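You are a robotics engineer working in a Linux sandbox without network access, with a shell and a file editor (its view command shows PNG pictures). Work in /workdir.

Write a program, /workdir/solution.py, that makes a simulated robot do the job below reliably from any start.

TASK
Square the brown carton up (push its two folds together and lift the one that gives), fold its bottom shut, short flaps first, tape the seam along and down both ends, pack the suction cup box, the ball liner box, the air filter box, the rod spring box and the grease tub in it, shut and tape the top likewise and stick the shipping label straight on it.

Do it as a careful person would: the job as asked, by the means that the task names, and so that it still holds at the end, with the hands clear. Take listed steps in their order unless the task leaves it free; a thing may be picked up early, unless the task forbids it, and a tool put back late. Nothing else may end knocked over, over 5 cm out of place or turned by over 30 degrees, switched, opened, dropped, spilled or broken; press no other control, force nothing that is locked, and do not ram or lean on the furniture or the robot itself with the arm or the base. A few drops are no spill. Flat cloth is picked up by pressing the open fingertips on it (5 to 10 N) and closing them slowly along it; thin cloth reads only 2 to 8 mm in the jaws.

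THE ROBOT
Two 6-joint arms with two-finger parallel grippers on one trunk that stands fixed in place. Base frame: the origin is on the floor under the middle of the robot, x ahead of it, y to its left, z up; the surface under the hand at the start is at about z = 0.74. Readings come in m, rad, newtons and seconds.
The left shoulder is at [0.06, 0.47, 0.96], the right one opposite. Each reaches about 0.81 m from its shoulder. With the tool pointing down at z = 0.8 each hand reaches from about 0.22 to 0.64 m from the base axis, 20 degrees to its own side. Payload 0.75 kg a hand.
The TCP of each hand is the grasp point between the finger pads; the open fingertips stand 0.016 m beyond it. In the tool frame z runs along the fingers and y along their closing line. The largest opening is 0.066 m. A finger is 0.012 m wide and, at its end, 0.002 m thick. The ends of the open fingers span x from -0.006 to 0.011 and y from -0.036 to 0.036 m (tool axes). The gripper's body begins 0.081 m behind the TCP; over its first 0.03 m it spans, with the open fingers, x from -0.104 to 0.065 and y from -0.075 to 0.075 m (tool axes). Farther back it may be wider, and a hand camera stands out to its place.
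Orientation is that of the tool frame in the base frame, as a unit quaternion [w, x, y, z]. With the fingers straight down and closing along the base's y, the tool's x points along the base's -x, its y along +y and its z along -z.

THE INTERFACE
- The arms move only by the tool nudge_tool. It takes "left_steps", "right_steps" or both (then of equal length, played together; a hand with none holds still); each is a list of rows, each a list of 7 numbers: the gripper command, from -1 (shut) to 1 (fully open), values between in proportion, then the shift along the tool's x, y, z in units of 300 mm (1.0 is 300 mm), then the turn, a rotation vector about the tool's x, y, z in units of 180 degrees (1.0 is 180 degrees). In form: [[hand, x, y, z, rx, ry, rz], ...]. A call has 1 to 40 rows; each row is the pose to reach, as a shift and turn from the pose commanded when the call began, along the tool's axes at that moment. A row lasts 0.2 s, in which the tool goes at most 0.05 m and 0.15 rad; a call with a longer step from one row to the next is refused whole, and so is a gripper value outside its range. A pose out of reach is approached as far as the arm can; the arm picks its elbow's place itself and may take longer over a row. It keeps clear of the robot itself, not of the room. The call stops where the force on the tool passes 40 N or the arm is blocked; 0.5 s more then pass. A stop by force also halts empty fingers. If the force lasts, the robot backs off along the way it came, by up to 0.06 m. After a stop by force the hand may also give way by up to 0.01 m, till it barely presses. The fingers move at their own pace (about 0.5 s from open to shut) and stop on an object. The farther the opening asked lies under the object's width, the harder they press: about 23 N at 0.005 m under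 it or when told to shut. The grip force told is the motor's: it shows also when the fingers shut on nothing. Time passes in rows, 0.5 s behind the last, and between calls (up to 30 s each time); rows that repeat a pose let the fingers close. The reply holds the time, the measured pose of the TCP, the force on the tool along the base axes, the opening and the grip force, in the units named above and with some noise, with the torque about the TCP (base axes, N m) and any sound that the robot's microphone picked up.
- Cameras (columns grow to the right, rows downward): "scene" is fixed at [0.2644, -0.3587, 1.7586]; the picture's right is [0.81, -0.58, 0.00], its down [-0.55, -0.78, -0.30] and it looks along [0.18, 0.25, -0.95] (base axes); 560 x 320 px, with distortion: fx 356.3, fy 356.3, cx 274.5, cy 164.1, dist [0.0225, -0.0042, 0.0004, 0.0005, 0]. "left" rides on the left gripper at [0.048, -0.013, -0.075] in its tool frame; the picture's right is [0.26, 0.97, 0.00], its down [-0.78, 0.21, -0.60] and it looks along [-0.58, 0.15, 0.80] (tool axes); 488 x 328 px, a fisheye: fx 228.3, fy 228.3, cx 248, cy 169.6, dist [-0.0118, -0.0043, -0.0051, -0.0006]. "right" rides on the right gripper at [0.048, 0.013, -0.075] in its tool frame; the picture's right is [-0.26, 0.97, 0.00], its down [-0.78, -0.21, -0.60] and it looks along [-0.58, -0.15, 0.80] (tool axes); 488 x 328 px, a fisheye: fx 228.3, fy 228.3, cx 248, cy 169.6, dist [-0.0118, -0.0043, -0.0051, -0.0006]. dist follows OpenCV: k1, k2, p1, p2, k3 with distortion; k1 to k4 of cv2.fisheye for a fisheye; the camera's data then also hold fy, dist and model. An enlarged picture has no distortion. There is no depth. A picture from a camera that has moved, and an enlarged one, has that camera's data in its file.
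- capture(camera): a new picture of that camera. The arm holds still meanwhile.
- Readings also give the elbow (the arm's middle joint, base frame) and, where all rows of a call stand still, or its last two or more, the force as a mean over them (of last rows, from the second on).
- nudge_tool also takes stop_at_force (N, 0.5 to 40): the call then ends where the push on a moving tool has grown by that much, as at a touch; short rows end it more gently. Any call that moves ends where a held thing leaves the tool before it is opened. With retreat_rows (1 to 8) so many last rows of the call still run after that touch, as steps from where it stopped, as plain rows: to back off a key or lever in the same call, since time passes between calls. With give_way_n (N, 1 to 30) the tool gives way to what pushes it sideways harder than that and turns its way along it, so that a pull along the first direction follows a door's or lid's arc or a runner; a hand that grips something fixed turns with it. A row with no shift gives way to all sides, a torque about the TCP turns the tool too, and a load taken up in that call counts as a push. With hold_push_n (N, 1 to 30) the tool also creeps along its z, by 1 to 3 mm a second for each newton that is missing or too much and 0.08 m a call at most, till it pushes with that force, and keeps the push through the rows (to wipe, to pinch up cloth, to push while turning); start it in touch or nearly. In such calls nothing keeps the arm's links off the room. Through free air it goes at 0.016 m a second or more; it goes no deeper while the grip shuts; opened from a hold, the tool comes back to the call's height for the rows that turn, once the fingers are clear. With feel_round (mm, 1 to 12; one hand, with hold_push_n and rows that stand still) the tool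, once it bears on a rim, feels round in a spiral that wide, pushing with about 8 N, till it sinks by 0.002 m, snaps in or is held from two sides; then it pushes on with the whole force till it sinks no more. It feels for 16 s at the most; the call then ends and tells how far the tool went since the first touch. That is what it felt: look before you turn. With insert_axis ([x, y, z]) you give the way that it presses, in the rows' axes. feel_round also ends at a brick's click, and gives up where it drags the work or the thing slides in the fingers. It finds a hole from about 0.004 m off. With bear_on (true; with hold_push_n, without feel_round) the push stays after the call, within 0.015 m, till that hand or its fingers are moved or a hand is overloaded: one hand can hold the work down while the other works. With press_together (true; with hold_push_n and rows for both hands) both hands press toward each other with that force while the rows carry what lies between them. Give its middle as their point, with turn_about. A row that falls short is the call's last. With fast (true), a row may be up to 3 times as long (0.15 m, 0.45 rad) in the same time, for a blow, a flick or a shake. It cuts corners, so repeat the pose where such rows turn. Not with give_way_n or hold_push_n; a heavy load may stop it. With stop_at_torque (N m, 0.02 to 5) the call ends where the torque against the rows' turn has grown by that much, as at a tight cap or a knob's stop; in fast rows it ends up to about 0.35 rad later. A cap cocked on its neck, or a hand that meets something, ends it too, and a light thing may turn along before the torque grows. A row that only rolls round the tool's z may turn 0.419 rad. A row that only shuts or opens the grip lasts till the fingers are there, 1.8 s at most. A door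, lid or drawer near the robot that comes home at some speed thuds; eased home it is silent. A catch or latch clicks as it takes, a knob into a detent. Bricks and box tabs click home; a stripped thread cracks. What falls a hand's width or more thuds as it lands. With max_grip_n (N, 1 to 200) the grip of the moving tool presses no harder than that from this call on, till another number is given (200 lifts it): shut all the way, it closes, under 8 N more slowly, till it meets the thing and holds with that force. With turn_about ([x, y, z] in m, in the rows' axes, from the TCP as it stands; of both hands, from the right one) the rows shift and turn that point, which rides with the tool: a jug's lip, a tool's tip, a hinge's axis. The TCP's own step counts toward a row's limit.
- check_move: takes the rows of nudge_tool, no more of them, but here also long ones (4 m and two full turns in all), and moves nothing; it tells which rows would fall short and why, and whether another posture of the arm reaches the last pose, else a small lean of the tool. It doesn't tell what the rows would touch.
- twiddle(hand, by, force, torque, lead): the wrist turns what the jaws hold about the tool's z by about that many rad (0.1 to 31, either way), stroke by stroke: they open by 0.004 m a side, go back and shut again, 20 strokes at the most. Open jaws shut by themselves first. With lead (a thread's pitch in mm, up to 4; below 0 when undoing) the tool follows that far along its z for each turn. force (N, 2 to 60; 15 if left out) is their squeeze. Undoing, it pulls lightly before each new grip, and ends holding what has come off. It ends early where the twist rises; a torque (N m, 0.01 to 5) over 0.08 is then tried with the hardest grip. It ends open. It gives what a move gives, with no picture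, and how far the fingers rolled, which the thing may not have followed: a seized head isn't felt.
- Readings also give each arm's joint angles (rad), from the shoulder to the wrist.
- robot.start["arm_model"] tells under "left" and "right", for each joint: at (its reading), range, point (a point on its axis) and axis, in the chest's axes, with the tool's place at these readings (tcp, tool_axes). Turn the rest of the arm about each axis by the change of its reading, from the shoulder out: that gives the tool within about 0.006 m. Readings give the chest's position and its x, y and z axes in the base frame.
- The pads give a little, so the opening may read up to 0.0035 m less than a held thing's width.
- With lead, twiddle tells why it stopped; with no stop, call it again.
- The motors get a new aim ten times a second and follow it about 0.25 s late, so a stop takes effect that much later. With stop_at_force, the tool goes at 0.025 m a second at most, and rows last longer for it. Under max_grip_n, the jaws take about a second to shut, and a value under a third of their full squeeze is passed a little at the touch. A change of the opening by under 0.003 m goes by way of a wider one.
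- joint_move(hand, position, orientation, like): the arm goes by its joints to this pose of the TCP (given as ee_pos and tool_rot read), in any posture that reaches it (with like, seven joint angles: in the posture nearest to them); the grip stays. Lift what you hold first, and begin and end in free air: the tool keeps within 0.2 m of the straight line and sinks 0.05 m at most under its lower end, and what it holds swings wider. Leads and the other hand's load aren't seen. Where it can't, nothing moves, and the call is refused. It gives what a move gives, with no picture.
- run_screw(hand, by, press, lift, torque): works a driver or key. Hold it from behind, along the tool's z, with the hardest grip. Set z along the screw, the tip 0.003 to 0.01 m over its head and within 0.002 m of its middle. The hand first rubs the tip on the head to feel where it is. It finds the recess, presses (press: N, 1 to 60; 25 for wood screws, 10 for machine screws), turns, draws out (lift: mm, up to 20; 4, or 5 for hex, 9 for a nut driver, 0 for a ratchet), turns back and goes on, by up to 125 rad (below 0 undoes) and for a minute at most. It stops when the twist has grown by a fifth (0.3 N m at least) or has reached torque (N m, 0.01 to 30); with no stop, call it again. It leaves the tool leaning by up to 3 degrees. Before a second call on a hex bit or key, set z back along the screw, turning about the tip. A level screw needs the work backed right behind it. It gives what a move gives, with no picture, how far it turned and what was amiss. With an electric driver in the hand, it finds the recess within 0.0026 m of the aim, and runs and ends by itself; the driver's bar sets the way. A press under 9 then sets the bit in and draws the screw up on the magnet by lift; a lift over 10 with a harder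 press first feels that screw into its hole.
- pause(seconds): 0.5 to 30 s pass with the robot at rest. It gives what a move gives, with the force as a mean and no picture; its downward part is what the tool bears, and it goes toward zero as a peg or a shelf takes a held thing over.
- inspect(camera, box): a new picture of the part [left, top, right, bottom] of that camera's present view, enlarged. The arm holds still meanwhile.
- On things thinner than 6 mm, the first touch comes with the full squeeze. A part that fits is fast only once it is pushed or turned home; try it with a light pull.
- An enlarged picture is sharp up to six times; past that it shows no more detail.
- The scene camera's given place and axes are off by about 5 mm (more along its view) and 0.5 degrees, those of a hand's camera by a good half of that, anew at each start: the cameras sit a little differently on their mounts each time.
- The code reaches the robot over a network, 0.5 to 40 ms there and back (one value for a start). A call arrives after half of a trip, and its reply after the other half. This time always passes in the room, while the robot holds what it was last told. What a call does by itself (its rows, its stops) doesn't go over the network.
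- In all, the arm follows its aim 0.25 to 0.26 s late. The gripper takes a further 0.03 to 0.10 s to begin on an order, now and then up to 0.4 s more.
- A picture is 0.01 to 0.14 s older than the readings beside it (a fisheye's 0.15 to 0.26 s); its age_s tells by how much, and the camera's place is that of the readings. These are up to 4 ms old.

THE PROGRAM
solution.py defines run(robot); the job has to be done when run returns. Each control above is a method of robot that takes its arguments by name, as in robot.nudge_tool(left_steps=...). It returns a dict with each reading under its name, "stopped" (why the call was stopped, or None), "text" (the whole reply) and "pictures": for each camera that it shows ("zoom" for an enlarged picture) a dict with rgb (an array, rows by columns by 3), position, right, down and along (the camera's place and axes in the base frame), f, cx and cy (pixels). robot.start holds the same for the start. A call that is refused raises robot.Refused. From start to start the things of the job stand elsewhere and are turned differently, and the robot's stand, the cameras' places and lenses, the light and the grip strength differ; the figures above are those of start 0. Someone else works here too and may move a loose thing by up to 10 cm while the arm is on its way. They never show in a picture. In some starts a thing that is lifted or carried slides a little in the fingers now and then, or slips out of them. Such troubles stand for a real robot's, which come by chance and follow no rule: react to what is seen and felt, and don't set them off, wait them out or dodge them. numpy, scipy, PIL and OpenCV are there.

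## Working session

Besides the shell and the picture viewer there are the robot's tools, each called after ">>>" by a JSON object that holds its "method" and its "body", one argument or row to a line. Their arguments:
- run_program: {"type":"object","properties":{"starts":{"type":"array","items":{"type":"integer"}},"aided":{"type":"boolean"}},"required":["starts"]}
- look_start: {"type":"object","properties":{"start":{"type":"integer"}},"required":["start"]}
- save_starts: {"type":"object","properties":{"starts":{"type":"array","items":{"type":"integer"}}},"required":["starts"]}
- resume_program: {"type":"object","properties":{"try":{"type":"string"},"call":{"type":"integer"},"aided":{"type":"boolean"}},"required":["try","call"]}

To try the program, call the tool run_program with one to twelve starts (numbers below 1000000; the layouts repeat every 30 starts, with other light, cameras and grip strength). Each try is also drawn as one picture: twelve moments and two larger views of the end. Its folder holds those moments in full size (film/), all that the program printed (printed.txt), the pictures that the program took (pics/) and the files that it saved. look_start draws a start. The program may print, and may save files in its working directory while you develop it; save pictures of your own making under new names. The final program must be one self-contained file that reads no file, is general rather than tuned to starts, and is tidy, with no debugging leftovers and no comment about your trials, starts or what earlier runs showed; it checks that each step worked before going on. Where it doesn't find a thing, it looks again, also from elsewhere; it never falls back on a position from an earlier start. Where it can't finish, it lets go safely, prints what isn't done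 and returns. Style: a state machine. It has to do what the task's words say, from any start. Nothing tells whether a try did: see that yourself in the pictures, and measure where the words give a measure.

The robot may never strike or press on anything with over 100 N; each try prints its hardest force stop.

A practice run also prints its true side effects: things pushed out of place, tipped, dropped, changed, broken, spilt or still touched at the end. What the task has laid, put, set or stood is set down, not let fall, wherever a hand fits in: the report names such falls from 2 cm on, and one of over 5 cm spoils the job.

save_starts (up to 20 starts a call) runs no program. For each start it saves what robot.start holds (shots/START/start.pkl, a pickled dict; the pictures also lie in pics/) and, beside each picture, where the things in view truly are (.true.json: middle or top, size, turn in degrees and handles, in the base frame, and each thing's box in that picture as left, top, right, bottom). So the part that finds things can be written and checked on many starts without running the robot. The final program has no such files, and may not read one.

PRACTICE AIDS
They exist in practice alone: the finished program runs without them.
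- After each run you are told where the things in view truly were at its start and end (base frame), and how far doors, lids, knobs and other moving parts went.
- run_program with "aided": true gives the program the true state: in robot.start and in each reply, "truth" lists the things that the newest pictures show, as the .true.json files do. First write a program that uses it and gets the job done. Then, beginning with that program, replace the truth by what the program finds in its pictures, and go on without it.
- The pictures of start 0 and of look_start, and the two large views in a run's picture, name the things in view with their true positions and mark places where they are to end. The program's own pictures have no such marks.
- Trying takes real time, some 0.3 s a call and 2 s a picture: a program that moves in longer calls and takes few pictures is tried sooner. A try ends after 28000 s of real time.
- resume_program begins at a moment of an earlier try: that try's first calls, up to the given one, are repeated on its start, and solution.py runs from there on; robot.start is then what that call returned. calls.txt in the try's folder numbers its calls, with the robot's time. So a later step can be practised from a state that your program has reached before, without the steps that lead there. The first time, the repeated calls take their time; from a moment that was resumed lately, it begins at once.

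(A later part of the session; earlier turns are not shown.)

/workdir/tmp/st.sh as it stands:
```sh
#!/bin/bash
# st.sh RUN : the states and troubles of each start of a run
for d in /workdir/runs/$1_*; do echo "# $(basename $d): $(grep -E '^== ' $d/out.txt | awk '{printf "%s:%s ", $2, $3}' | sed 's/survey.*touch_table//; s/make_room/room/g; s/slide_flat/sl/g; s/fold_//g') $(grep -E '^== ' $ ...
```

>>> {"method": "run_program", "body": {
  "starts": [9,11,17,19,21,0,15,29],
  "aided": true
}}

```text
start 9: the program ran to its end; ended at 246 s after 192 calls; force stops 2, the hardest at 44 N; side effects: none; picture: runs/063_start9/film.png
truly, at the start (base frame, m): suction cup box middle [0.324, 0.103, 0.76], turned -176.0 degrees; brown carton inside top [0.365, -0.095, 0.823], turned -90.0 degrees; ball liner box middle [0.295, 0.19, 0.755], turned -90.0 degrees; air filter box middle [0.44, 0.096, 0.76], turned 127.0 degrees; rod spring box middle [0.471, 0.218, 0.754], turned 67.0 degrees; grease tub middle [0.386, 0.185, 0.759], turned -86.0 degrees; shipping label middle [0.59, 0.14, 0.815], turned -90.0 degrees; brown carton front bottom flap middle [0.319, -0.095, 0.742], turned to 0.0 degrees (shut 90.0, open 0.0); brown carton left bottom flap middle [0.323, -0.06, 0.748], turned to 0.0 degrees (shut 90.0, open 0.0); brown carton back bottom flap middle [0.319, -0.255, 0.751], turned to 0.0 degrees (shut 90.0, open 0.0); brown carton left wall middle [0.41, -0.06, 0.748], turned to 2.0 degrees (shut 90.0, open 0.0); brown carton back wall middle [0.41, -0.255, 0.751], turned to 178.0 degrees (shut 90.0, open 0.0); brown carton left top flap middle [0.497, -0.06, 0.748], turned to 0.0 degrees (shut 90.0, open 0.0); brown carton front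 top flap middle [0.501, -0.095, 0.742], turned to 0.0 degrees (shut 90.0, open 0.0); brown carton back top flap middle [0.501, -0.255, 0.751], turned to 0.0 degrees (shut 90.0, open 0.0); folded teal t-shirt middle [0.386, 0.41, 0.791], turned -90.0 degrees
truly, at the end (base frame, m): suction cup box middle [0.324, 0.103, 0.76], turned -176.0 degrees; brown carton inside top [0.327, -0.072, 0.823], turned -91.0 degrees; ball liner box middle [0.295, 0.19, 0.755], turned -90.0 degrees; air filter box middle [0.44, 0.096, 0.76], turned 127.0 degrees; rod spring box middle [0.471, 0.218, 0.754], turned 67.0 degrees; grease tub middle [0.386, 0.185, 0.759], turned -86.0 degrees; shipping label middle [0.59, 0.14, 0.815], turned -90.0 degrees; folded teal t-shirt middle [0.386, 0.41, 0.791], turned -90.0 degrees; folded teal t-shirt middle [0.387, 0.405, 0.771], turned -89.0 degrees; folded teal t-shirt middle [0.385, 0.412, 0.75], turned -91.0 degrees; red tape gun middle [0.434, -0.486, 0.769], turned 10.0 degrees; brown carton right wall middle [0.368, -0.268, 0.745], turned to 2.0 degrees (shut 90.0, open 0.0); brown carton right bottom flap middle [0.28, -0.266, 0.744], turned to -0.1 degrees (shut 90.0, open 0.0); brown carton back wall middle [0.368, -0.233, 0.751], turned to 178.0 degrees (shut 90.0, open 0.0); brown carton back bottom flap middle [0.277, -0.231, 0.751], turned to 0.3 degrees (shut 90.0, open 0.0); brown carton back top flap middle [0.46, -0.235, 0.751], turned to 0.3 degrees (shut 90.0, open 0.0)
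truly, parts that move: brown carton front bottom flap turns from 90 (shut) to 0 (open) degrees: 0 at the start, 0 to 0.1 on the way, 0.1 at the end; brown carton left bottom flap turns from 90 (shut) to 0 (open) degrees: 0 at the start, 0 to 0.1 on the way, 0.1 at the end; brown carton back bottom flap turns from 90 (shut) to 0 (open) degrees: 0 at the start, 0 to 0.3 on the way, 0.3 at the end; brown carton left wall turns from 90 (shut) to 0 (open) degrees: 2 at the start, 2 to 2 on the way, 2 at the end; brown carton back wall turns from 90 (shut) to 0 (open) degrees: 178 at the start, 178 to 178 on the way, 178 at the end; brown carton left top flap turns from 90 (shut) to 0 (open) degrees: 0 at the start, 0 to 0.1 on the way, 0.1 at the end; brown carton front top flap turns from 90 (shut) to 0 (open) degrees: 0 at the start, 0 to 0 on the way, 0 at the end; brown carton back top flap turns from 90 (shut) to 0 (open) degrees: 0 at the start, 0 to 0.3 on the way, 0.3 at the end

start 11: the program ran to its end; ended at 20 s after 13 calls; force stops 0; side effects: none; picture: runs/063_start11/film.png
truly, at the start (base frame, m): brown carton middle [0.462, -0.096, 0.742], turned -83.0 degrees; suction cup box middle [0.518, 0.223, 0.76], turned 119.0 degrees; brown carton inside top [0.417, -0.101, 0.823], turned -83.0 degrees; ball liner box middle [0.344, 0.128, 0.755], turned -90.0 degrees; air filter box middle [0.436, 0.097, 0.76], turned 114.0 degrees; rod spring box middle [0.415, 0.212, 0.754], turned 137.0 degrees; grease tub middle [0.545, 0.112, 0.759], turned -22.0 degrees; shipping label middle [0.67, 0.118, 0.815], turned -70.0 degrees; folded teal t-shirt middle [0.436, 0.41, 0.791], turned -90.0 degrees; brown carton left bottom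 flap middle [0.371, -0.071, 0.748], turned to 0.0 degrees (shut 90.0, open 0.0); folded teal t-shirt middle [0.437, 0.405, 0.771], turned -89.0 degrees; brown carton front bottom flap middle [0.371, -0.107, 0.742], turned to 0.0 degrees (shut 90.0, open 0.0); folded teal t-shirt middle [0.435, 0.412, 0.75], turned -91.0 degrees; brown carton left wall middle [0.458, -0.061, 0.748], turned to 2.0 degrees (shut 90.0, open 0.0); brown carton back bottom flap middle [0.39, -0.265, 0.751], turned to 0.0 degrees (shut 90.0, open 0.0); brown carton back wall middle [0.481, -0.254, 0.751], turned to 178.0 degrees (shut 90.0, open 0.0)
truly, at the end (base frame, m): brown carton middle [0.462, -0.096, 0.742], turned -83.0 degrees; suction cup box middle [0.518, 0.223, 0.76], turned 119.0 degrees; brown carton inside top [0.417, -0.101, 0.823], turned -83.0 degrees; ball liner box middle [0.344, 0.128, 0.755], turned -90.0 degrees; air filter box middle [0.436, 0.097, 0.76], turned 114.0 degrees; rod spring box middle [0.415, 0.212, 0.754], turned 137.0 degrees; grease tub middle [0.545, 0.112, 0.759], turned -22.0 degrees; shipping label middle [0.67, 0.118, 0.815], turned -70.0 degrees; folded teal t-shirt middle [0.436, 0.41, 0.791], turned -90.0 degrees; folded teal t-shirt middle [0.437, 0.405, 0.771], turned -89.0 degrees; folded teal t-shirt middle [0.435, 0.412, 0.75], turned -91.0 degrees; red tape gun middle [0.505, -0.453, 0.769], turned 23.0 degrees; brown carton back bottom flap middle [0.39, -0.265, 0.751], turned to 0.0 degrees (shut 90.0, open 0.0); brown carton back wall middle [0.481, -0.254, 0.751], turned to 178.0 degrees (shut 90.0, open 0.0)
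truly, parts that move: brown carton left bottom flap turns from 90 (shut) to 0 (open) degrees: 0 at the start, 0 to 0 on the way, 0 at the end; brown carton front bottom flap turns from 90 (shut) to 0 (open) degrees: 0 at the start, 0 to 0 on the way, 0 at the end; brown carton left wall turns from 90 (shut) to 0 (open) degrees: 2 at the start, 2 to 2 on the way, 2 at the end; brown carton back bottom flap turns from 90 (shut) to 0 (open) degrees: 0 at the start, 0 to 0 on the way, 0 at the end; brown carton back wall turns from 90 (shut) to 0 (open) degrees: 178 at the start, 178 to 178 on the way, 178 at the end; brown carton left top flap turns from 90 (shut) to 0 (open) degrees: 0 at the start, 0 to 0 on the way, 0 at the end

start 17: the program ran to its end; ended at 14 s after 22 calls; force stops 0; side effects: none; picture: runs/063_start17/film.png
truly, at the start (base frame, m): suction cup box middle [0.314, 0.095, 0.76], turned -101.0 degrees; brown carton inside top [0.428, -0.133, 0.823], turned -80.0 degrees; ball liner box middle [0.412, 0.084, 0.755], turned 23.0 degrees; air filter box middle [0.549, 0.162, 0.76], turned 61.0 degrees; rod spring box middle [0.458, 0.163, 0.754], turned 80.0 degrees; grease tub middle [0.364, 0.203, 0.759], turned -139.0 degrees; shipping label middle [0.69, 0.141, 0.815], turned -112.0 degrees; brown carton left bottom flap middle [0.379, -0.106, 0.748], turned to 0.0 degrees (shut 90.0, open 0.0); brown carton front bottom flap middle [0.382, -0.141, 0.742], turned to 0.0 degrees (shut 90.0, open 0.0); brown carton left wall middle [0.465, -0.09, 0.748], turned to 2.0 degrees (shut 90.0, open 0.0); brown carton back bottom flap middle [0.41, -0.298, 0.751], turned to 0.0 degrees (shut 90.0, open 0.0); brown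 carton back wall middle [0.5, -0.282, 0.751], turned to 178.0 degrees (shut 90.0, open 0.0); brown carton left top flap middle [0.551, -0.074, 0.748], turned to 0.0 degrees (shut 90.0, open 0.0); brown carton front top flap middle [0.561, -0.108, 0.742], turned to 0.0 degrees (shut 90.0, open 0.0); folded teal t-shirt middle [0.436, 0.41, 0.791], turned -90.0 degrees; folded teal t-shirt middle [0.437, 0.405, 0.771], turned -89.0 degrees
truly, at the end (base frame, m): suction cup box middle [0.314, 0.095, 0.76], turned -101.0 degrees; brown carton inside top [0.428, -0.133, 0.823], turned -80.0 degrees; ball liner box middle [0.412, 0.084, 0.755], turned 23.0 degrees; air filter box middle [0.549, 0.162, 0.76], turned 61.0 degrees; rod spring box middle [0.458, 0.163, 0.754], turned 80.0 degrees; grease tub middle [0.364, 0.203, 0.759], turned -139.0 degrees; shipping label middle [0.69, 0.141, 0.815], turned -112.0 degrees; folded teal t-shirt middle [0.436, 0.41, 0.791], turned -90.0 degrees; folded teal t-shirt middle [0.437, 0.405, 0.771], turned -89.0 degrees; folded teal t-shirt middle [0.435, 0.412, 0.75], turned -91.0 degrees; brown carton back bottom flap middle [0.41, -0.298, 0.751], turned to 0.0 degrees (shut 90.0, open 0.0); red tape gun middle [0.534, -0.479, 0.769], turned -4.0 degrees; brown carton back wall middle [0.5, -0.282, 0.751], turned to 178.0 degrees (shut 90.0, open 0.0)
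truly, parts that move: brown carton left bottom flap turns from 90 (shut) to 0 (open) degrees: 0 at the start, 0 to 0 on the way, 0 at the end; brown carton front bottom flap turns from 90 (shut) to 0 (open) degrees: 0 at the start, 0 to 0 on the way, 0 at the end; brown carton left wall turns from 90 (shut) to 0 (open) degrees: 2 at the start, 2 to 2 on the way, 2 at the end; brown carton back bottom flap turns from 90 (shut) to 0 (open) degrees: 0 at the start, 0 to 0 on the way, 0 at the end; brown carton back wall turns from 90 (shut) to 0 (open) degrees: 178 at the start, 178 to 178 on the way, 178 at the end; brown carton left top flap turns from 90 (shut) to 0 (open) degrees: 0 at the start, 0 to 0 on the way, 0 at the end; brown carton front top flap turns from 90 (shut) to 0 (open) degrees: 0 at the start, 0 to 0 on the way, 0 at the end

start 19: the program ran to its end; ended at 374 s after 285 calls; force stops 1, the hardest at 47 N; side effects: none; picture: runs/063_start19/film.png
truly, at the start (base frame, m): suction cup box middle [0.318, 0.249, 0.76], turned -1.0 degrees; brown carton inside top [0.365, -0.095, 0.823], turned -90.0 degrees; ball liner box middle [0.5, 0.234, 0.755], turned -23.0 degrees; air filter box middle [0.351, 0.154, 0.76], turned 169.0 degrees; rod spring box middle [0.48, 0.072, 0.754], turned -13.0 degrees; grease tub middle [0.478, 0.145, 0.759], turned -90.0 degrees; shipping label middle [0.59, 0.14, 0.815], turned -90.0 degrees; brown carton left wall middle [0.41, -0.06, 0.748], turned to 2.0 degrees (shut 90.0, open 0.0); brown carton front bottom flap middle [0.319, -0.095, 0.742], turned to 0.0 degrees (shut 90.0, open 0.0); brown carton back wall middle [0.41, -0.255, 0.751], turned to 178.0 degrees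 (shut 90.0, open 0.0); brown carton left bottom flap middle [0.323, -0.06, 0.748], turned to 0.0 degrees (shut 90.0, open 0.0); brown carton back bottom flap middle [0.319, -0.255, 0.751], turned to 0.0 degrees (shut 90.0, open 0.0); brown carton front top flap middle [0.501, -0.095, 0.742], turned to 0.0 degrees (shut 90.0, open 0.0); brown carton left top flap middle [0.497, -0.06, 0.748], turned to 0.0 degrees (shut 90.0, open 0.0); brown carton back top flap middle [0.501, -0.255, 0.751], turned to 0.0 degrees (shut 90.0, open 0.0); folded teal t-shirt middle [0.386, 0.41, 0.791], turned -90.0 degrees
truly, at the end (base frame, m): suction cup box middle [0.318, 0.249, 0.76], turned -1.0 degrees; brown carton inside top [0.312, -0.057, 0.823], turned -100.0 degrees; ball liner box middle [0.5, 0.234, 0.755], turned -23.0 degrees; air filter box middle [0.351, 0.154, 0.76], turned 169.0 degrees; rod spring box middle [0.484, 0.114, 0.754], turned -8.0 degrees; grease tub middle [0.483, 0.17, 0.759], turned -84.0 degrees; shipping label middle [0.59, 0.14, 0.815], turned -90.0 degrees; folded teal t-shirt middle [0.386, 0.41, 0.791], turned -90.0 degrees; folded teal t-shirt middle [0.387, 0.405, 0.771], turned -89.0 degrees; folded teal t-shirt middle [0.385, 0.412, 0.75], turned -91.0 degrees; red tape gun middle [0.434, -0.486, 0.769], turned 10.0 degrees; brown carton right wall middle [0.321, -0.257, 0.745], turned to 2.0 degrees (shut 90.0, open 0.0); brown carton back wall middle [0.327, -0.222, 0.751], turned to 178.0 degrees (shut 90.0, open 0.0); brown carton back top flap middle [0.417, -0.239, 0.751], turned to 0.4 degrees (shut 90.0, open 0.0); brown carton right bottom flap middle [0.235, -0.241, 0.745], turned to 0.0 degrees (shut 90.0, open 0.0); brown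 carton back bottom flap middle [0.238, -0.206, 0.751], turned to 0.4 degrees (shut 90.0, open 0.0)
truly, parts that move: brown carton left wall turns from 90 (shut) to 0 (open) degrees: 2 at the start, 2 to 2.1 on the way, 2 at the end; brown carton front bottom flap turns from 90 (shut) to 0 (open) degrees: 0 at the start, 0 to 0.1 on the way, 0.1 at the end; brown carton back wall turns from 90 (shut) to 0 (open) degrees: 178 at the start, 178 to 178 on the way, 178 at the end; brown carton left bottom flap turns from 90 (shut) to 0 (open) degrees: 0 at the start, 0 to 0.2 on the way, 0.2 at the end; brown carton back bottom flap turns from 90 (shut) to 0 (open) degrees: 0 at the start, 0 to 0.4 on the way, 0.4 at the end; brown carton front top flap turns from 90 (shut) to 0 (open) degrees: 0 at the start, 0 to 0.1 on the way, 0.1 at the end; brown carton left top flap turns from 90 (shut) to 0 (open) degrees: 0 at the start, 0 to 0.2 on the way, 0.2 at the end; brown carton back top flap turns from 90 (shut) to 0 (open) degrees: 0 at the start, 0 to 0.5 on the way, 0.4 at the end

start 21: the program ran to its end; ended at 21 s after 13 calls; force stops 0; side effects: none; picture: runs/063_start21/film.png
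truly, at the start (base frame, m): suction cup box middle [0.518, 0.084, 0.76], turned -144.0 degrees; brown carton inside top [0.429, -0.126, 0.823], turned -85.0 degrees; ball liner box middle [0.29, 0.198, 0.755], turned 122.0 degrees; air filter box middle [0.54, 0.24, 0.76], turned 88.0 degrees; rod spring box middle [0.353, 0.1, 0.754], turned 92.0 degrees; grease tub middle [0.441, 0.169, 0.759], turned 0.0 degrees; shipping label middle [0.631, 0.12, 0.815], turned -113.0 degrees; brown carton left bottom flap middle [0.383, -0.095, 0.748], turned to 0.0 degrees (shut 90.0, open 0.0); brown carton front bottom flap middle [0.383, -0.13, 0.742], turned to 0.0 degrees (shut 90.0, open 0.0); brown carton left wall middle [0.47, -0.087, 0.748], turned to 2.0 degrees (shut 90.0, open 0.0); brown carton back bottom flap middle [0.397, -0.29, 0.751], turned to 0.0 degrees (shut 90.0, open 0.0); brown carton back wall middle [0.488, -0.281, 0.751], turned to 178.0 degrees (shut 90.0, open 0.0); brown carton left top flap middle [0.557, -0.079, 0.748], turned to 0.0 degrees (shut 90.0, open 0.0); brown carton front top flap middle [0.564, -0.114, 0.742], turned to 0.0 degrees (shut 90.0, open 0.0); brown carton back top flap middle [0.579, -0.273, 0.751], turned to 0.0 degrees (shut 90.0, open 0.0); folded teal t-shirt middle [0.386, 0.41, 0.791], turned -90.0 degrees
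truly, at the end (base frame, m): suction cup box middle [0.518, 0.084, 0.76], turned -144.0 degrees; brown carton inside top [0.429, -0.126, 0.823], turned -85.0 degrees; ball liner box middle [0.29, 0.198, 0.755], turned 122.0 degrees; air filter box middle [0.54, 0.24, 0.76], turned 88.0 degrees; rod spring box middle [0.353, 0.1, 0.754], turned 92.0 degrees; grease tub middle [0.441, 0.169, 0.759], turned 0.0 degrees; shipping label middle [0.631, 0.12, 0.815], turned -113.0 degrees; folded teal t-shirt middle [0.386, 0.41, 0.791], turned -90.0 degrees; folded teal t-shirt middle [0.387, 0.405, 0.771], turned -89.0 degrees; folded teal t-shirt middle [0.385, 0.412, 0.75], turned -91.0 degrees; red tape gun middle [0.444, -0.48, 0.769], turned -8.0 degrees; brown carton back bottom flap middle [0.397, -0.29, 0.751], turned to 0.0 degrees (shut 90.0, open 0.0); brown carton back wall middle [0.488, -0.281, 0.751], turned to 178.0 degrees (shut 90.0, open 0.0); grey cloth tray middle [0.645, 0.42, 0.752], turned -90.0 degrees
truly, parts that move: brown carton left bottom flap turns from 90 (shut) to 0 (open) degrees: 0 at the start, 0 to 0 on the way, 0 at the end; brown carton front bottom flap turns from 90 (shut) to 0 (open) degrees: 0 at the start, 0 to 0 on the way, 0 at the end; brown carton left wall turns from 90 (shut) to 0 (open) degrees: 2 at the start, 2 to 2 on the way, 2 at the end; brown carton back bottom flap turns from 90 (shut) to 0 (open) degrees: 0 at the start, 0 to 0 on the way, 0 at the end; brown carton back wall turns from 90 (shut) to 0 (open) degrees: 178 at the start, 178 to 178 on the way, 178 at the end; brown carton left top flap turns from 90 (shut) to 0 (open) degrees: 0 at the start, 0 to 0 on the way, 0 at the end; brown carton front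 top flap turns from 90 (shut) to 0 (open) degrees: 0 at the start, 0 to 0 on the way, 0 at the end; brown carton back top flap turns from 90 (shut) to 0 (open) degrees: 0 at the start, 0 to 0 on the way, 0 at the end

start 0: the program ran to its end; ended at 304 s after 228 calls; force stops 0; side effects: none; picture: runs/063_start0/film.png
truly, at the start (base frame, m): brown carton middle [0.368, -0.184, 0.742], turned -77.0 degrees; suction cup box middle [0.286, 0.066, 0.76], turned 102.0 degrees; brown carton inside top [0.324, -0.194, 0.823], turned -77.0 degrees; ball liner box middle [0.487, 0.131, 0.755], turned -11.0 degrees; air filter box middle [0.465, 0.04, 0.76], turned 176.0 degrees; rod spring box middle [0.396, 0.134, 0.754], turned -55.0 degrees; grease tub middle [0.309, 0.17, 0.759], turned 70.0 degrees; shipping label middle [0.617, 0.084, 0.815], turned -76.0 degrees; brown carton left bottom flap middle [0.275, -0.169, 0.748], turned to 0.0 degrees (shut 90.0, open 0.0); brown carton left wall middle [0.36, -0.15, 0.748], turned to 2.0 degrees (shut 90.0, open 0.0); brown carton front bottom flap middle [0.279, -0.204, 0.742], turned to 0.0 degrees (shut 90.0, open 0.0); brown carton left top flap middle [0.446, -0.131, 0.748], turned to 0.0 degrees (shut 90.0, open 0.0); folded teal t-shirt middle [0.386, 0.36, 0.791], turned -90.0 degrees; folded teal t-shirt middle [0.387, 0.355, 0.771], turned -89.0 degrees; brown carton front top flap middle [0.457, -0.164, 0.742], turned to 0.0 degrees (shut 90.0, open 0.0); folded teal t-shirt middle [0.385, 0.362, 0.75], turned -91.0 degrees
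truly, at the end (base frame, m): suction cup box middle [0.29, 0.118, 0.76], turned 86.0 degrees; brown carton inside top [0.354, -0.028, 0.823], turned -94.0 degrees; ball liner box middle [0.487, 0.131, 0.755], turned -11.0 degrees; air filter box middle [0.57, 0.192, 0.76], turned -178.0 degrees; rod spring box middle [0.396, 0.134, 0.754], turned -55.0 degrees; grease tub middle [0.309, 0.17, 0.759], turned 70.0 degrees; shipping label middle [0.617, 0.084, 0.815], turned -76.0 degrees; folded teal t-shirt middle [0.386, 0.36, 0.791], turned -90.0 degrees; folded teal t-shirt middle [0.387, 0.355, 0.771], turned -89.0 degrees; folded teal t-shirt middle [0.385, 0.362, 0.75], turned -91.0 degrees; red tape gun middle [0.479, -0.522, 0.769], turned 27.0 degrees; brown carton right wall middle [0.385, -0.226, 0.745], turned to 2.0 degrees (shut 90.0, open 0.0); brown carton right bottom flap middle [0.298, -0.219, 0.745], turned to 0.0 degrees (shut 90.0, open 0.0); brown carton back wall middle [0.387, -0.19, 0.751], turned to 178.0 degrees (shut 90.0, open 0.0); brown carton back bottom flap middle [0.296, -0.184, 0.751], turned to 0.4 degrees (shut 90.0, open 0.0); grey cloth tray middle [0.645, 0.37, 0.752], turned -90.0 degrees
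truly, parts that move: brown carton left bottom flap turns from 90 (shut) to 0 (open) degrees: 0 at the start, 0 to 0.2 on the way, 0.2 at the end; brown carton left wall turns from 90 (shut) to 0 (open) degrees: 2 at the start, 2 to 2.1 on the way, 2 at the end; brown carton front bottom flap turns from 90 (shut) to 0 (open) degrees: 0 at the start, 0 to 0.1 on the way, 0 at the end; brown carton left top flap turns from 90 (shut) to 0 (open) degrees: 0 at the start, 0 to 0.2 on the way, 0.2 at the end; brown carton front top flap turns from 90 (shut) to 0 (open) degrees: 0 at the start, 0 to 0.1 on the way, -0 at the end; brown carton back bottom flap turns from 90 (shut) to 0 (open) degrees: 0 at the start, 0 to 0.4 on the way, 0.4 at the end; brown carton back wall turns from 90 (shut) to 0 (open) degrees: 178 at the start, 178 to 178 on the way, 178 at the end; brown carton back top flap turns from 90 (shut) to 0 (open) degrees: 0 at the start, 0 to 0.4 on the way, 0.3 at the end

start 15: the program ran to its end; ended at 324 s after 254 calls; force stops 3, the hardest at 47 N; side effects: none; picture: runs/063_start15/film.png
truly, at the start (base frame, m): brown carton middle [0.379, -0.14, 0.742], turned -103.0 degrees; suction cup box middle [0.514, 0.105, 0.76], turned -34.0 degrees; brown carton inside top [0.336, -0.131, 0.823], turned -103.0 degrees; ball liner box middle [0.289, 0.162, 0.755], turned 69.0 degrees; air filter box middle [0.311, 0.046, 0.76], turned 98.0 degrees; rod spring box middle [0.408, 0.178, 0.754], turned -12.0 degrees; grease tub middle [0.4, 0.063, 0.759], turned 117.0 degrees; shipping label middle [0.622, 0.131, 0.815], turned -75.0 degrees; folded teal t-shirt middle [0.386, 0.36, 0.791], turned -90.0 degrees;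 folded teal t-shirt middle [0.387, 0.355, 0.771], turned -89.0 degrees; folded teal t-shirt middle [0.385, 0.362, 0.75], turned -91.0 degrees; brown carton left bottom flap middle [0.302, -0.087, 0.748], turned to 0.0 degrees (shut 90.0, open 0.0); brown carton front bottom flap middle [0.29, -0.121, 0.742], turned to 0.0 degrees (shut 90.0, open 0.0); brown carton left wall middle [0.387, -0.106, 0.748], turned to 2.0 degrees (shut 90.0, open 0.0); brown carton back bottom flap middle [0.255, -0.277, 0.751], turned to 0.0 degrees (shut 90.0, open 0.0); brown carton back wall middle [0.345, -0.297, 0.751], turned to 178.0 degrees (shut 90.0, open 0.0)
truly, at the end (base frame, m): brown carton middle [0.358, -0.144, 0.742], turned -98.0 degrees; suction cup box middle [0.554, 0.045, 0.76], turned -32.0 degrees; brown carton inside top [0.314, -0.138, 0.823], turned -98.0 degrees; ball liner box middle [0.289, 0.162, 0.755], turned 69.0 degrees; air filter box middle [0.487, 0.142, 0.76], turned 89.0 degrees; rod spring box middle [0.408, 0.178, 0.754], turned -12.0 degrees; grease tub middle [0.4, 0.063, 0.759], turned 117.0 degrees; shipping label middle [0.622, 0.131, 0.815], turned -75.0 degrees; folded teal t-shirt middle [0.386, 0.36, 0.791], turned -90.0 degrees; folded teal t-shirt middle [0.387, 0.355, 0.771], turned -89.0 degrees; folded teal t-shirt middle [0.385, 0.362, 0.75], turned -91.0 degrees; red tape gun middle [0.447, -0.52, 0.769], turned 5.0 degrees; brown carton back wall middle [0.336, -0.303, 0.751], turned to 178.0 degrees (shut 90.0, open 0.0); brown carton right bottom flap middle [0.244, -0.325, 0.745], turned to 0.1 degrees (shut 90.0, open 0.0); brown carton back top flap middle [0.426, -0.315, 0.751], turned to 0.3 degrees (shut 90.0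, open 0.0); brown carton back bottom flap middle [0.245, -0.29, 0.751], turned to 0.3 degrees (shut 90.0, open 0.0)
truly, parts that move: brown carton left bottom flap turns from 90 (shut) to 0 (open) degrees: 0 at the start, 0 to 0.1 on the way, 0.1 at the end; brown carton front bottom flap turns from 90 (shut) to 0 (open) degrees: 0 at the start, 0 to 0.1 on the way, 0.1 at the end; brown carton left wall turns from 90 (shut) to 0 (open) degrees: 2 at the start, 2 to 2.1 on the way, 2 at the end; brown carton back bottom flap turns from 90 (shut) to 0 (open) degrees: 0 at the start, 0 to 0.3 on the way, 0.3 at the end; brown carton back wall turns from 90 (shut) to 0 (open) degrees: 178 at the start, 178 to 178 on the way, 178 at the end; brown carton left top flap turns from 90 (shut) to 0 (open) degrees: 0 at the start, 0 to 0.1 on the way, 0.1 at the end; brown carton front top flap turns from 90 (shut) to 0 (open) degrees: 0 at the start, 0 to 0.1 on the way, 0.1 at the end; brown carton back top flap turns from 90 (shut) to 0 (open) degrees: 0 at the start, 0 to 0.3 on the way, 0.3 at the end

start 29: the program ran to its end; ended at 350 s after 261 calls; force stops 0; side effects: none; picture: runs/063_start29/film.png
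truly, at the start (base frame, m): brown carton middle [0.483, -0.093, 0.742], turned -91.0 degrees; suction cup box middle [0.331, 0.086, 0.76], turned -44.0 degrees; brown carton inside top [0.439, -0.092, 0.823], turned -91.0 degrees; ball liner box middle [0.325, 0.202, 0.755], turned -66.0 degrees; air filter box middle [0.504, 0.139, 0.76], turned -52.0 degrees; rod spring box middle [0.557, 0.232, 0.754], turned -171.0 degrees; grease tub middle [0.403, 0.184, 0.759], turned 91.0 degrees; shipping label middle [0.673, 0.114, 0.815], turned -65.0 degrees; brown carton left bottom flap middle [0.397, -0.056, 0.748], turned to 0.0 degrees (shut 90.0, open 0.0); brown carton front bottom flap middle [0.392, -0.091, 0.742], turned to 0.0 degrees (shut 90.0, open 0.0); folded teal t-shirt middle [0.436, 0.41, 0.791], turned -90.0 degrees; folded teal t-shirt middle [0.437, 0.405, 0.771], turned -89.0 degrees; brown carton left wall middle [0.484, -0.058, 0.748], turned to 2.0 degrees (shut 90.0, open 0.0); brown carton back bottom flap middle [0.388, -0.251, 0.751], turned to 0.0 degrees (shut 90.0, open 0.0); folded teal t-shirt middle [0.435, 0.412, 0.75], turned -91.0 degrees; brown carton back wall middle [0.479, -0.253, 0.751], turned to 178.0 degrees (shut 90.0, open 0.0)
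truly, at the end (base frame, m): brown carton middle [0.477, -0.039, 0.742], turned -70.0 degrees; suction cup box middle [0.331, 0.086, 0.76], turned -44.0 degrees; brown carton inside top [0.435, -0.054, 0.824], turned -70.0 degrees; ball liner box middle [0.325, 0.202, 0.755], turned -66.0 degrees; air filter box middle [0.504, 0.147, 0.76], turned -58.0 degrees; rod spring box middle [0.557, 0.232, 0.754], turned -171.0 degrees; grease tub middle [0.403, 0.184, 0.759], turned 91.0 degrees; shipping label middle [0.673, 0.114, 0.815], turned -65.0 degrees; folded teal t-shirt middle [0.436, 0.41, 0.791], turned -90.0 degrees; folded teal t-shirt middle [0.437, 0.405, 0.771], turned -89.0 degrees; folded teal t-shirt middle [0.435, 0.412, 0.75], turned -91.0 degrees; red tape gun middle [0.484, -0.463, 0.769], turned 9.0 degrees; brown carton back bottom flap middle [0.445, -0.22, 0.751], turned to 0.4 degrees (shut 90.0, open 0.0)
truly, parts that move: brown carton left bottom flap turns from 90 (shut) to 0 (open) degrees: 0 at the start, 0 to 0.2 on the way, 0.2 at the end; brown carton front bottom flap turns from 90 (shut) to 0 (open) degrees: 0 at the start, 0 to 0.1 on the way, -0 at the end; brown carton left wall turns from 90 (shut) to 0 (open) degrees: 2 at the start, 2 to 2 on the way, 2 at the end; brown carton back bottom flap turns from 90 (shut) to 0 (open) degrees: 0 at the start, 0 to 0.4 on the way, 0.4 at the end; brown carton back wall turns from 90 (shut) to 0 (open) degrees: 178 at the start, 178 to 178 on the way, 178 at the end; brown carton left top flap turns from 90 (shut) to 0 (open) degrees: 0 at the start, 0 to 0.2 on the way, 0.2 at the end; brown carton front top flap turns from 90 (shut) to 0 (open) degrees: 0 at the start, 0 to 0.1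 on the way, -0 at the end; brown carton back top flap turns from 90 (shut) to 0 (open) degrees: 0 at the start, -0.6 to 0.4 on the way, 0.4 at the end
```

```bash
cd /workdir; tmp/st.sh 063; cat tmp/o1.txt | cut -c1-250
```

```text
# 063_start0: 0: 68:room 89:sl 96:room 101:sl 108:room 113:sl 113:square_up 135:room 139:sl 139:square_up 161:room 165:sl 172:room 177:sl 177:square_up 200:room 205:sl 205:square_up 227:end  t=304 cpu=21
square_up: stopped in row 21 (right hand): the arm was blocked (hand on something outside); the commanded pose is now the measured one
square_up: the fold did not give
Not done: the job stopped at "square_up" on the carton's bottom.
# 063_start11: 0:survey 3:survey 6:survey 9:survey 12:end  t=20 cpu=1
survey: stopped (right hand): the arm was blocked (upper arm on something outside); the commanded pose is now the measured one
survey: stopped (right hand): the arm was blocked; the commanded pose is now the measured one
Not done: the job stopped at "survey" on the carton's bottom.
# 063_start15: 0: 72:room 95:sl 102:room 107:sl 114:room 121:sl 128:room 133:sl 133:square_up 155:room 160:sl 167:room 172:sl 179:room 186:sl 186:square_up 204:room 211:sl 211:square_up 228:room 235:sl 235:square_up 253:end  t=324 cpu=25
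square_up: the fold did not give
square_up: stopped in row 2 (right hand): the force on the tool passed its limit at 46 N (the readings are from after the stop); the commanded pose is now the measured on
square_up: stopped in row 2 (right hand): the force on the tool passed its limit at 44 N (the readings are from after the stop); the commanded pose is now the measured on
square_up: stopped in row 3 (right hand): the force on the tool passed its limit at 47 N (the readings are from after the stop); the commanded pose is now the measured on
Not done: the job stopped at "square_up" on the carton's bottom.
# 063_start17: 0:survey 6:survey 11:survey 16:survey 21:end  t=14 cpu=2
survey: the label is not to be seen
Not done: the job stopped at "survey" on the carton's bottom.
# 063_start19: 0: 81:room 85:sl 92:room 97:sl 104:room 109:sl 109:square_up 130:room 134:sl 141:room 146:sl 153:room 158:sl 165:room 170:sl 170:square_up 191:room 195:sl 202:room 207:sl 214:room 219:sl 219:square_up 240:room 244:sl 251:room 256:sl 263:room 268:sl 268:square_up 284:end  t=374 cpu=31
square_up: the fold did not give
square_up: stopped in row 3 (right hand): the force on the tool passed its limit at 47 N (the readings are from after the stop); the commanded pose is now the measured on
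Not done: the job stopped at "square_up" on the carton's bottom.
# 063_start21: 0:survey 3:survey 6:survey 9:survey 12:end  t=21 cpu=1
survey: stopped (right hand): the arm was blocked (upper arm on something outside); the commanded pose is now the measured one
survey: stopped (right hand): the arm was blocked; the commanded pose is now the measured one
Not done: the job stopped at "survey" on the carton's bottom.
# 063_start29: 0: 74:room 78:sl 85:room 91:sl 91:square_up 114:room 118:sl 125:room 130:sl 137:room 143:sl 143:square_up 167:room 171:sl 178:room 183:sl 190:room 196:sl 196:square_up 220:room 224:sl 231:room 236:sl 236:square_up 260:end  t=350 cpu=24
square_up: the fold did not give
Not done: the job stopped at "square_up" on the carton's bottom.
# 063_start9: 0: 122:room 125:sl 132:room 137:sl 137:square_up 158:stand_up 166:stand_up 173:stand_up 180:stand_up 187:end  t=246 cpu=24
touch_table: stopped in row 3 (right hand): the force on the tool passed its limit at 44 N (the readings are from after the stop); the commanded pose is now the measured 
touch_table: stopped in row 3 (right hand): the force on the tool passed its limit at 40 N (the readings are from after the stop); the commanded pose is now the measured 
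stand_up: joint_move was refused: it found no way there; nothing moved
Not done: the job stopped at "stand_up" on the carton's bottom.
--- 0 The carton is packed, taped and labelled.
   t 1049 blue:l-15/0 slide[-3  2]-10 teal:l0/0 green:l0/0 blue:l0/0 red:l0/0 yellow:l0/0 | cpu {'tape': 4, 'pack': 10} 27
    fold_longT.room.l=0 tapeT.room.r=-2
--- 1 take_label: the work is out of the left hand's reach
Not done: the job stopped at "take_label" on the carton's top.
   t 1035 blue:l-15/0 slide[0 0]-5 teal:l0/0 green:l0/0 blue:l0/0 red:l15/-12 yellow:l-15/0 | cpu {'make_room': 4, 'tape': 4, 'pack': 9} 28
    square_up.goods.l=-1 fold_longT.room.l=0 tapeT.room.r=-2
--- 2 make_room: there is no way to move the rod spring box
Not done: the job stopped at "make_room" on the carton's bottom.
   t 128 teal:l0/0 | cpu {'make_room': 6} 9
--- 3 The carton is packed, taped and labelled.
   t 1052 blue:r-42/0 red:l0/0 yellow:r-30/0 slide[0 2]-15 green:l0/0 red:l15/0 | cpu {'make_room': 4, 'tape': 4, 'pack': 8} 28
    square_up.goods.l=1 fold_longT.room.l=0 tapeT.room.r=-2
--- 4 The carton is packed, taped and labelled.
   t 1067 teal:l0/0 red:r0/12 yellow:r-42/0 slide[2 6]0 teal:l0/0 green:l0/0 blue:l0/0 | cpu {'show_fingers': 3, 'make_room': 8, 'tape': 5, 'pack': 7} 31
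    fold_longT.room.l=0 tapeT.room.r=-2
--- 5 The carton is packed, taped and labelled.
   t 1051 teal:l0/0 yellow:r-30/0 teal:l0/0 green:l0/0 blue:l-42/0 red:l0/0 | cpu {'make_room': 9, 'fold_long': 3, 'tape': 5, 'pack': 9} 36
    fold_longT.room.l=0 tapeT.room.r=-2
--- 6 The carton is packed, taped and labelled.
   t 1055 red:l-15/0 slide[-8 -3]10 teal:l0/0 green:l0/0 blue:l15/0 red:l0/0 yellow:l0/0 | cpu {'make_room': 4, 'tape': 4, 'pack': 9} 28
    slide_flat.goods.l=2 fold_longT.room.l=0 tapeT.room.r=-2
--- 7 The carton is packed, taped and labelled.
   t 1111 blue:r-52/0 yellow:l0/0 slide[0 0]-5 teal:l15/0 green:l0/0 red:l0/0 yellow:l0/0 | cpu {'show_fingers': 3, 'make_room': 8, 'tape': 4, 'pack': 9} 33
    fold_longT.room.l=0 tapeT.room.r=-2
--- 8 make_room: there is no way to move the rod spring box
Not done: the job stopped at "make_room" on the carton's bottom.
   t 91  | cpu {} 4
--- 9 The carton is packed, taped and labelled.
   t 1055 slide[-2 -2]15 teal:l0/0 green:l0/0 blue:l15/0 red:l0/0 yellow:l0/0 | cpu {'tape': 4, 'pack': 9} 26
    fold_longT.room.l=0 tapeT.room.r=-2
--- 10 The carton is packed, taped and labelled.
   t 1027 green:l0/0 blue:l0/0 red:l0/0 yellow:l-15/0 | cpu {'tape': 4, 'pack': 10} 26
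    fold_longT.room.l=0 tapeT.room.r=-2
--- 11 take_label: the work is out of the left hand's reach
Not done: the job stopped at "take_label" on the carton's top.
   t 963 slide[-12   0]0 teal:l0/0 green:l0/0 blue:l-15/0 red:l0/0 yellow:l-15/0 | cpu {'tape': 4, 'pack': 9} 26
    fold_longT.room.l=0 tapeT.room.r=-2
--- 12 The carton is packed, taped and labelled.
   t 1097 green:r30/0 blue:l15/0 red:r0/0 slide[0 2]5 teal:l0/0 blue:l0/0 yellow:l0/0 | cpu {'make_room': 5, 'tape': 4, 'pack': 7} 28
    fold_longT.room.l=0 tapeT.room.r=-2
--- 13 make_room: there is no way to move the rod spring box
Not done: the job stopped at "make_room" on the carton's bottom.
   t 86  | cpu {} 3
--- 14 The carton is packed, taped and labelled.
   t 1091 teal:l0/0 blue:r-30/0 yellow:l-15/0 slide[3 8]0 teal:l0/0 green:l-30/0 red:l0/0 | cpu {'make_room': 7, 'tape': 4, 'pack': 7} 29
    fold_longT.room.l=0 tapeT.room.r=-2
--- 15 The carton is packed, taped and labelled.
   t 1025 blue:l0/0 slide[0 0]5 teal:l15/0 green:l15/0 red:l0/0 yellow:l15/0 | cpu {'tape': 4, 'pack': 8} 26
    fold_longT.room.l=0 tapeT.room.r=-2
--- 16 make_room: there is no place to open the carton
Not done: the job stopped at "make_room" on the carton's bottom.
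   t 109  | cpu {'make_room': 5} 8
--- 17 The carton is packed, taped and labelled.
   t 1036 slide[-9  1]5 green:l15/0 blue:l-15/0 red:l0/0 yellow:l0/0 | cpu {'tape': 4, 'pack': 10} 29
    fold_longT.room.l=0 tapeT.room.r=-2
--- 18 The carton is packed, taped and labelled.
   t 1048 slide[0 2]0 teal:l0/0 green:l0/0 blue:l0/0 red:l0/0 yellow:l0/0 | cpu {'show_fingers': 3, 'tape': 4, 'pack': 8} 25
    fold_longT.room.l=0 tapeT.room.r=-2
--- 19 pack: there is no free way for the left hand
Not done: the job stopped at "pack" on the carton's top.
   t 647 slide[-4  0]0 teal:l0/0 green:l0/0 blue:l0/0 red:l30/0 | cpu {'pack': 7} 18
--- 20 The carton is packed, taped and labelled.
   t 1015 slide[-9  0]-5 teal:l0/0 green:l0/0 blue:l0/0 red:l0/0 yellow:l-15/0 | cpu {'tape': 4, 'pack': 9} 25
    square_up.goods.l=-2 fold_longT.room.l=0 tapeT.room.r=-2
--- 21 The carton is packed, taped and labelled.
   t 1066 slide[-9  2]-15 teal:l-15/0 green:l0/0 blue:l0/0 red:l0/0 yellow:l0/0 | cpu {'tape': 4, 'pack': 9} 26
    stand_up.unreach.r=-1 fold_longT.room.l=0 tapeT.room.r=-2
--- 22 make_room: there is no way to move the rod spring box
Not done: the job stopped at "make_room" on the carton's bottom.
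   t 141 teal:l0/0 | cpu {'make_room': 5} 8
--- 23 take_label: the work is out of the left hand's reach
Not done: the job stopped at "take_label" on the carton's top.
   t 1003 teal:l15/0 red:l0/0 slide[-2  4]-10 teal:l0/0 green:l-30/12 blue:l0/0 red:l0/0 | cpu {'make_room': 7, 'tape': 4, 'pack': 7} 27
    fold_longT.room.l=0 tapeT.room.r=-2
--- 24 make_room: there is no place to open the carton
Not done: the job stopped at "make_room" on the carton's bottom.
   t 72  | cpu {'make_room': 4} 6
--- 25 The carton is packed, taped and labelled.
   t 1100 blue:l0/0 yellow:l-42/0 slide[-6  0]0 teal:l0/0 green:l0/0 blue:l0/0 red:l0/0 yellow:l-42/0 | cpu {'make_room': 4, 'tape': 4, 'pack': 9} 28
    fold_longT.room.l=0 tapeT.room.r=-2
--- 26 The carton is packed, taped and labelled.
   t 1056 teal:l0/0 yellow:r-42/0 slide[-6  1]0 teal:l0/0 green:l0/0 blue:l0/12 red:l15/0 | cpu {'make_room': 6, 'tape': 4, 'pack': 8} 27
    fold_longT.room.l=0 tapeT.room.r=-2
--- 27 The carton is packed, taped and labelled.
   t 1004 red:l0/0 slide[-2  3]-10 green:l0/0 blue:l0/0 red:l0/0 yellow:l15/0 | cpu {'make_room': 5, 'tape': 4, 'pack': 9} 27
    packT.unreach.r=-1 fold_longT.room.l=0 tapeT.room.r=-2
--- 28 The carton is packed, taped and labelled.
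   t 1027 teal:l0/0 slide[0 4]0 teal:l0/0 green:l0/0 blue:l0/0 red:l0/0 yellow:l-15/0 | cpu {'make_room': 6, 'tape': 4, 'pack': 9} 28
    fold_longT.room.l=0 tapeT.room.r=-2 take_labelT.room.l=-11
--- 29 
```

```bash
cd /workdir; grep -v "^  [0-9]* s " runs/063_start9/out.txt | cut -c1-170 | sed -n '1,8p;24,100p'
```

```text
== 0 survey t=0 cpu=1
  4 SEE goods teal(322 100)E(-2 -3) green(292 188)E(-3 -2) blue(440 93)E(-0 -3) red(470 217)E(-1 -1) yellow(385 184)E(-1 -1)
  5 SEE label (590 140 815) yaw 0 ERR (0 -0 0) 0 tilt 0 q 0.00 cpu 0.1
  6 SEE tape gun (472 -481 772) yaw 10.5 ERR (5 -9) 0.5 tilt 0 q 0.00 cpu 0.4
  7 SEE flat carton (410 15) yaw -89.3 angle 2 ERR~ 0.7 true bb0 bw178 q 0.58 cpu 1.2
== 7 show_fingers t=4 cpu=3
  10 m L (473 106 909) lag(-0 0 -0) F[-3  2  2] w66
  13 m L (443 128 816) lag(0 -0 1) F[-3  1  2] w66
  LEARN 0.45 cam [ 0.27  0.21 -0.35] (-0 -0 -22) [-0.8  0.6  0.5  2.5  1.2 -0.9] [-0.3  0.6  0.2  0.7  1.4 -1.9]
== 69 touch_table t=70 cpu=8
  70 SEE goods teal(318 101)E(-6 -2) green(289 186)E(-6 -4) blue(433 94)E(-7 -2) red(464 215)E(-7 -3) yellow(379 182)E(-7 -3)
  71 SEE flat carton (402 20) yaw -89.7 angle 2 ERR (-7 -4) 0.3 true bb0 bw178 bt0 q 0.62 cpu 0.2
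  74 m R (591 -265 773) lag(1 0 3) F[1 0 2] w0
  75 m R (590 -265 759) lag(-0 0 1) F[-2 -1  1] w0
  76 m R (588 -265 739) lag(-2 -0 1) F[-4 -2  2] w0
  77 m R (589 -265 736) lag(-1 -0 4) F[-10  -4   8] w0
  78 m R (592 -264 735) lag(2 1 9) F[-8 -4 12] w0
  79 m R (589 -264 836) lag(-1 1 -4) F[ 0  0 -3] w0
  81 m R (368 -444 770) lag(-2 1 -0) F[0 2 1] w0
  82 m R (368 -445 757) lag(-2 0 -1) F[1 1 1] w0
  83 m R (368 -445 739) lag(-2 0 1) F[0 1 2] w0
  84 m R (368 -445 737) lag(-2 -0 5) F[-8  0 24] w0
  85 m R (369 -445 737) lag(-0 -0 0) F[0 0 2] w0
touch_table: stopped in row 3 (right hand): the force on the tool passed its limit at 44 N (the readings are from after the stop); the commanded pose is now the measured 
  86 m R (370 -445 738) lag(1 -0 0) F[ 0  0 -4] w12
  87 m R (368 -446 840) lag(2 -1 3) F[-1  0 -2] w12
== 88 touch_table t=95 cpu=9
  89 SEE goods teal(318 100)E(-6 -3) green(289 188)E(-6 -2) blue(433 94)E(-7 -2) red(464 215)E(-7 -3) yellow(379 182)E(-7 -3)
  90 SEE flat carton (402 20) yaw -89.7 angle 2 ERR (-7 -4) 0.3 true bb0 bw178 bt0 q 0.62 cpu 0.3
  92 m R (611 -104 775) lag(1 1 5) F[ 0 -1  2] w0
  93 m R (610 -104 762) lag(-0 1 4) F[-5 -3  3] w0
  94 m R (610 -104 742) lag(0 1 4) F[-7 -5  2] w0
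  95 m R (611 -103 736) lag(1 1 4) F[-8 -6  4] w0
  96 m R (613 -102 736) lag(2 3 10) F[-6 -5  6] w0
  97 m R (608 -105 836) lag(-2 0 -4) F[ 0  1 -3] w0
  99 m R (370 -445 771) lag(-0 -0 1) F[1 0 2] w0
  100 m R (369 -445 757) lag(-1 -0 -1) F[0 0 2] w0
  101 m R (369 -445 738) lag(-1 -0 -0) F[ 0 -1  2] w0
  102 m R (369 -446 737) lag(-1 -1 5) F[-6 -1 23] w0
  103 m R (369 -445 737) lag(0 -0 -0) F[-8  0 19] w1
touch_table: stopped in row 3 (right hand): the force on the tool passed its limit at 40 N (the readings are from after the stop); the commanded pose is now the measured 
  104 m R (370 -445 738) lag(1 -0 1) F[ 0  0 -4] w13
  105 m R (368 -444 840) lag(2 1 4) F[-1  0 -4] w13
== 106 touch_table t=118 cpu=10
  107 SEE goods teal(318 101)E(-6 -2) green(289 186)E(-6 -4) blue(433 94)E(-7 -2) red(464 215)E(-7 -3) yellow(379 182)E(-7 -3)
  108 SEE flat carton (405 20) yaw -90.1 angle 2 ERR (-6 -4) -0.1 true bb0 bw178 bt0 q 0.63 cpu 0.3
  110 m R (590 -244 771) lag(0 1 1) F[ 1 -1  2] w0
  111 m R (591 -244 759) lag(0 1 1) F[ 0 -1  2] w0
  112 m R (590 -244 740) lag(0 1 2) F[0 1 2] w0
  113 m R (590 -244 736) lag(0 1 4) F[-5 -2  5] w0
  114 m R (592 -243 735) lag(2 2 9) F[-11  -5  10] w0
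  115 m R (588 -245 836) lag(-2 0 -4) F[ 0  0 -3] w0
  117 m R (369 -445 770) lag(-1 -0 -0) F[2 0 3] w0
  118 m R (369 -446 757) lag(-1 -0 -1) F[0 0 2] w0
  119 m R (368 -446 737) lag(-2 -1 -1) F[0 0 3] w0
  120 m R (368 -446 737) lag(-2 -1 5) F[-8 -1 23] w0
  121 m R (368 -447 840) lag(-2 -2 0) F[-1  0 -4] w0
  LEARN 0.43 cam [ 0.16 -0.12 -0.38] (-5 2 -19) [-0.9  0.3  0.5  2.6  1.2 -1.1] [-0.3  0.   0.2  0.6  1.4 -1.7]
== 122 make_room t=138 cpu=11
  123 SEE goods teal(319 101)E(-5 -2) green(291 188)E(-4 -2) blue(435 94)E(-5 -2) red(466 216)E(-5 -2) yellow(381 183)E(-5 -2)
  124 SEE tape gun (461 -470 772) yaw 10.1 ERR (-5 2) 0.1 tilt 0 q 0.00 cpu 0.3
  125 SEE flat carton (405 19) yaw -89.9 angle 2 ERR (-4 -4) 0.1 true bb0 bw178 bt0 q 0.66 cpu 0.2
== 125 slide_flat t=138 cpu=13
  128 m L (405 -12 767) lag(-0 -1 3) F[1 0 1] w0 | R (407 -281 766) lag(1 -0 2) F[2 0 2] w0
  129 m L (406 -12 751) lag(-0 -1 8) F[-5  8  8] w0 | R (407 -281 750) lag(1 -1 7) F[-5 -4 21] w0
  130 m L (354 -24 748) lag(8 2 5) F[ 5 -5  1] w0 | R (358 -293 753) lag(12 3 10) F[8 0 6] w0
  131 m L (346 -23 751) lag(0 2 -3) F[ 2 -5 -4] w0 | R (347 -296 754) lag(1 -0 -0) F[ 4  2 -3] w0
  132 m L (346 -24 827) lag(0 1 -2) F[ 0 -1 -3] w0 | R (345 -295 829) lag(-1 0 0) F[-1  0 -3] w0
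== 132 make_room t=151 cpu=13
  134 SEE goods teal(320 101)E(-4 -2) green(291 187)E(-4 -3) blue(435 94)E(-5 -2) red(466 216)E(-5 -2) yellow(381 183)E(-5 -2)
  136 SEE tape gun (461 -470 772) yaw 10.1 ERR (-5 2) 0.1 tilt 0 q 0.00 cpu 0.3
  137 SEE flat carton (354 7) yaw -90.1 angle 2 ERR (-6 -4) -0.1 true bw178 bb0 bt0 q 0.67 cpu 0.2
== 137 slide_flat t=155 cpu=15
== 137 square_up t=155 cpu=15
  141 m L (353 17 772) lag(-1 -1 2) F[ 1 -2  2] w66 | R (354 -399 771) lag(1 -0 1) F[1 0 2] w66
  142 m L (352 19 758) lag(-2 0 0) F[-1  2  3] w66
  143 m L (352 18 740) lag(-2 -1 2) F[-2  2  2] w66
  144 m L (353 17 740) lag(-1 -2 8) F[-5  7 10] w66
  145 m L (353 17 748) lag(-1 -2 -2) F[ 4 -4 -4] w66
  146 m R (353 -398 759) lag(0 0 1) F[1 0 3] w66
  147 m R (352 -398 741) lag(-0 0 3) F[-1 -2 14] w66
  148 m R (353 -398 740) lag(-0 -0 8) F[-9 -5 36] w66
  149 m R (353 -399 750) lag(-0 -1 0) F[ 3  0 -4] w66
  150 m L (352 17 746) lag(-1 -2 2) F[0 0 2] w66 | R (353 -399 741) lag(-0 -1 -1) F[ 1 -1  3] w66
  151 m L (356 -5 747) lag(2 1 3) F[-3  6  3] w66
```

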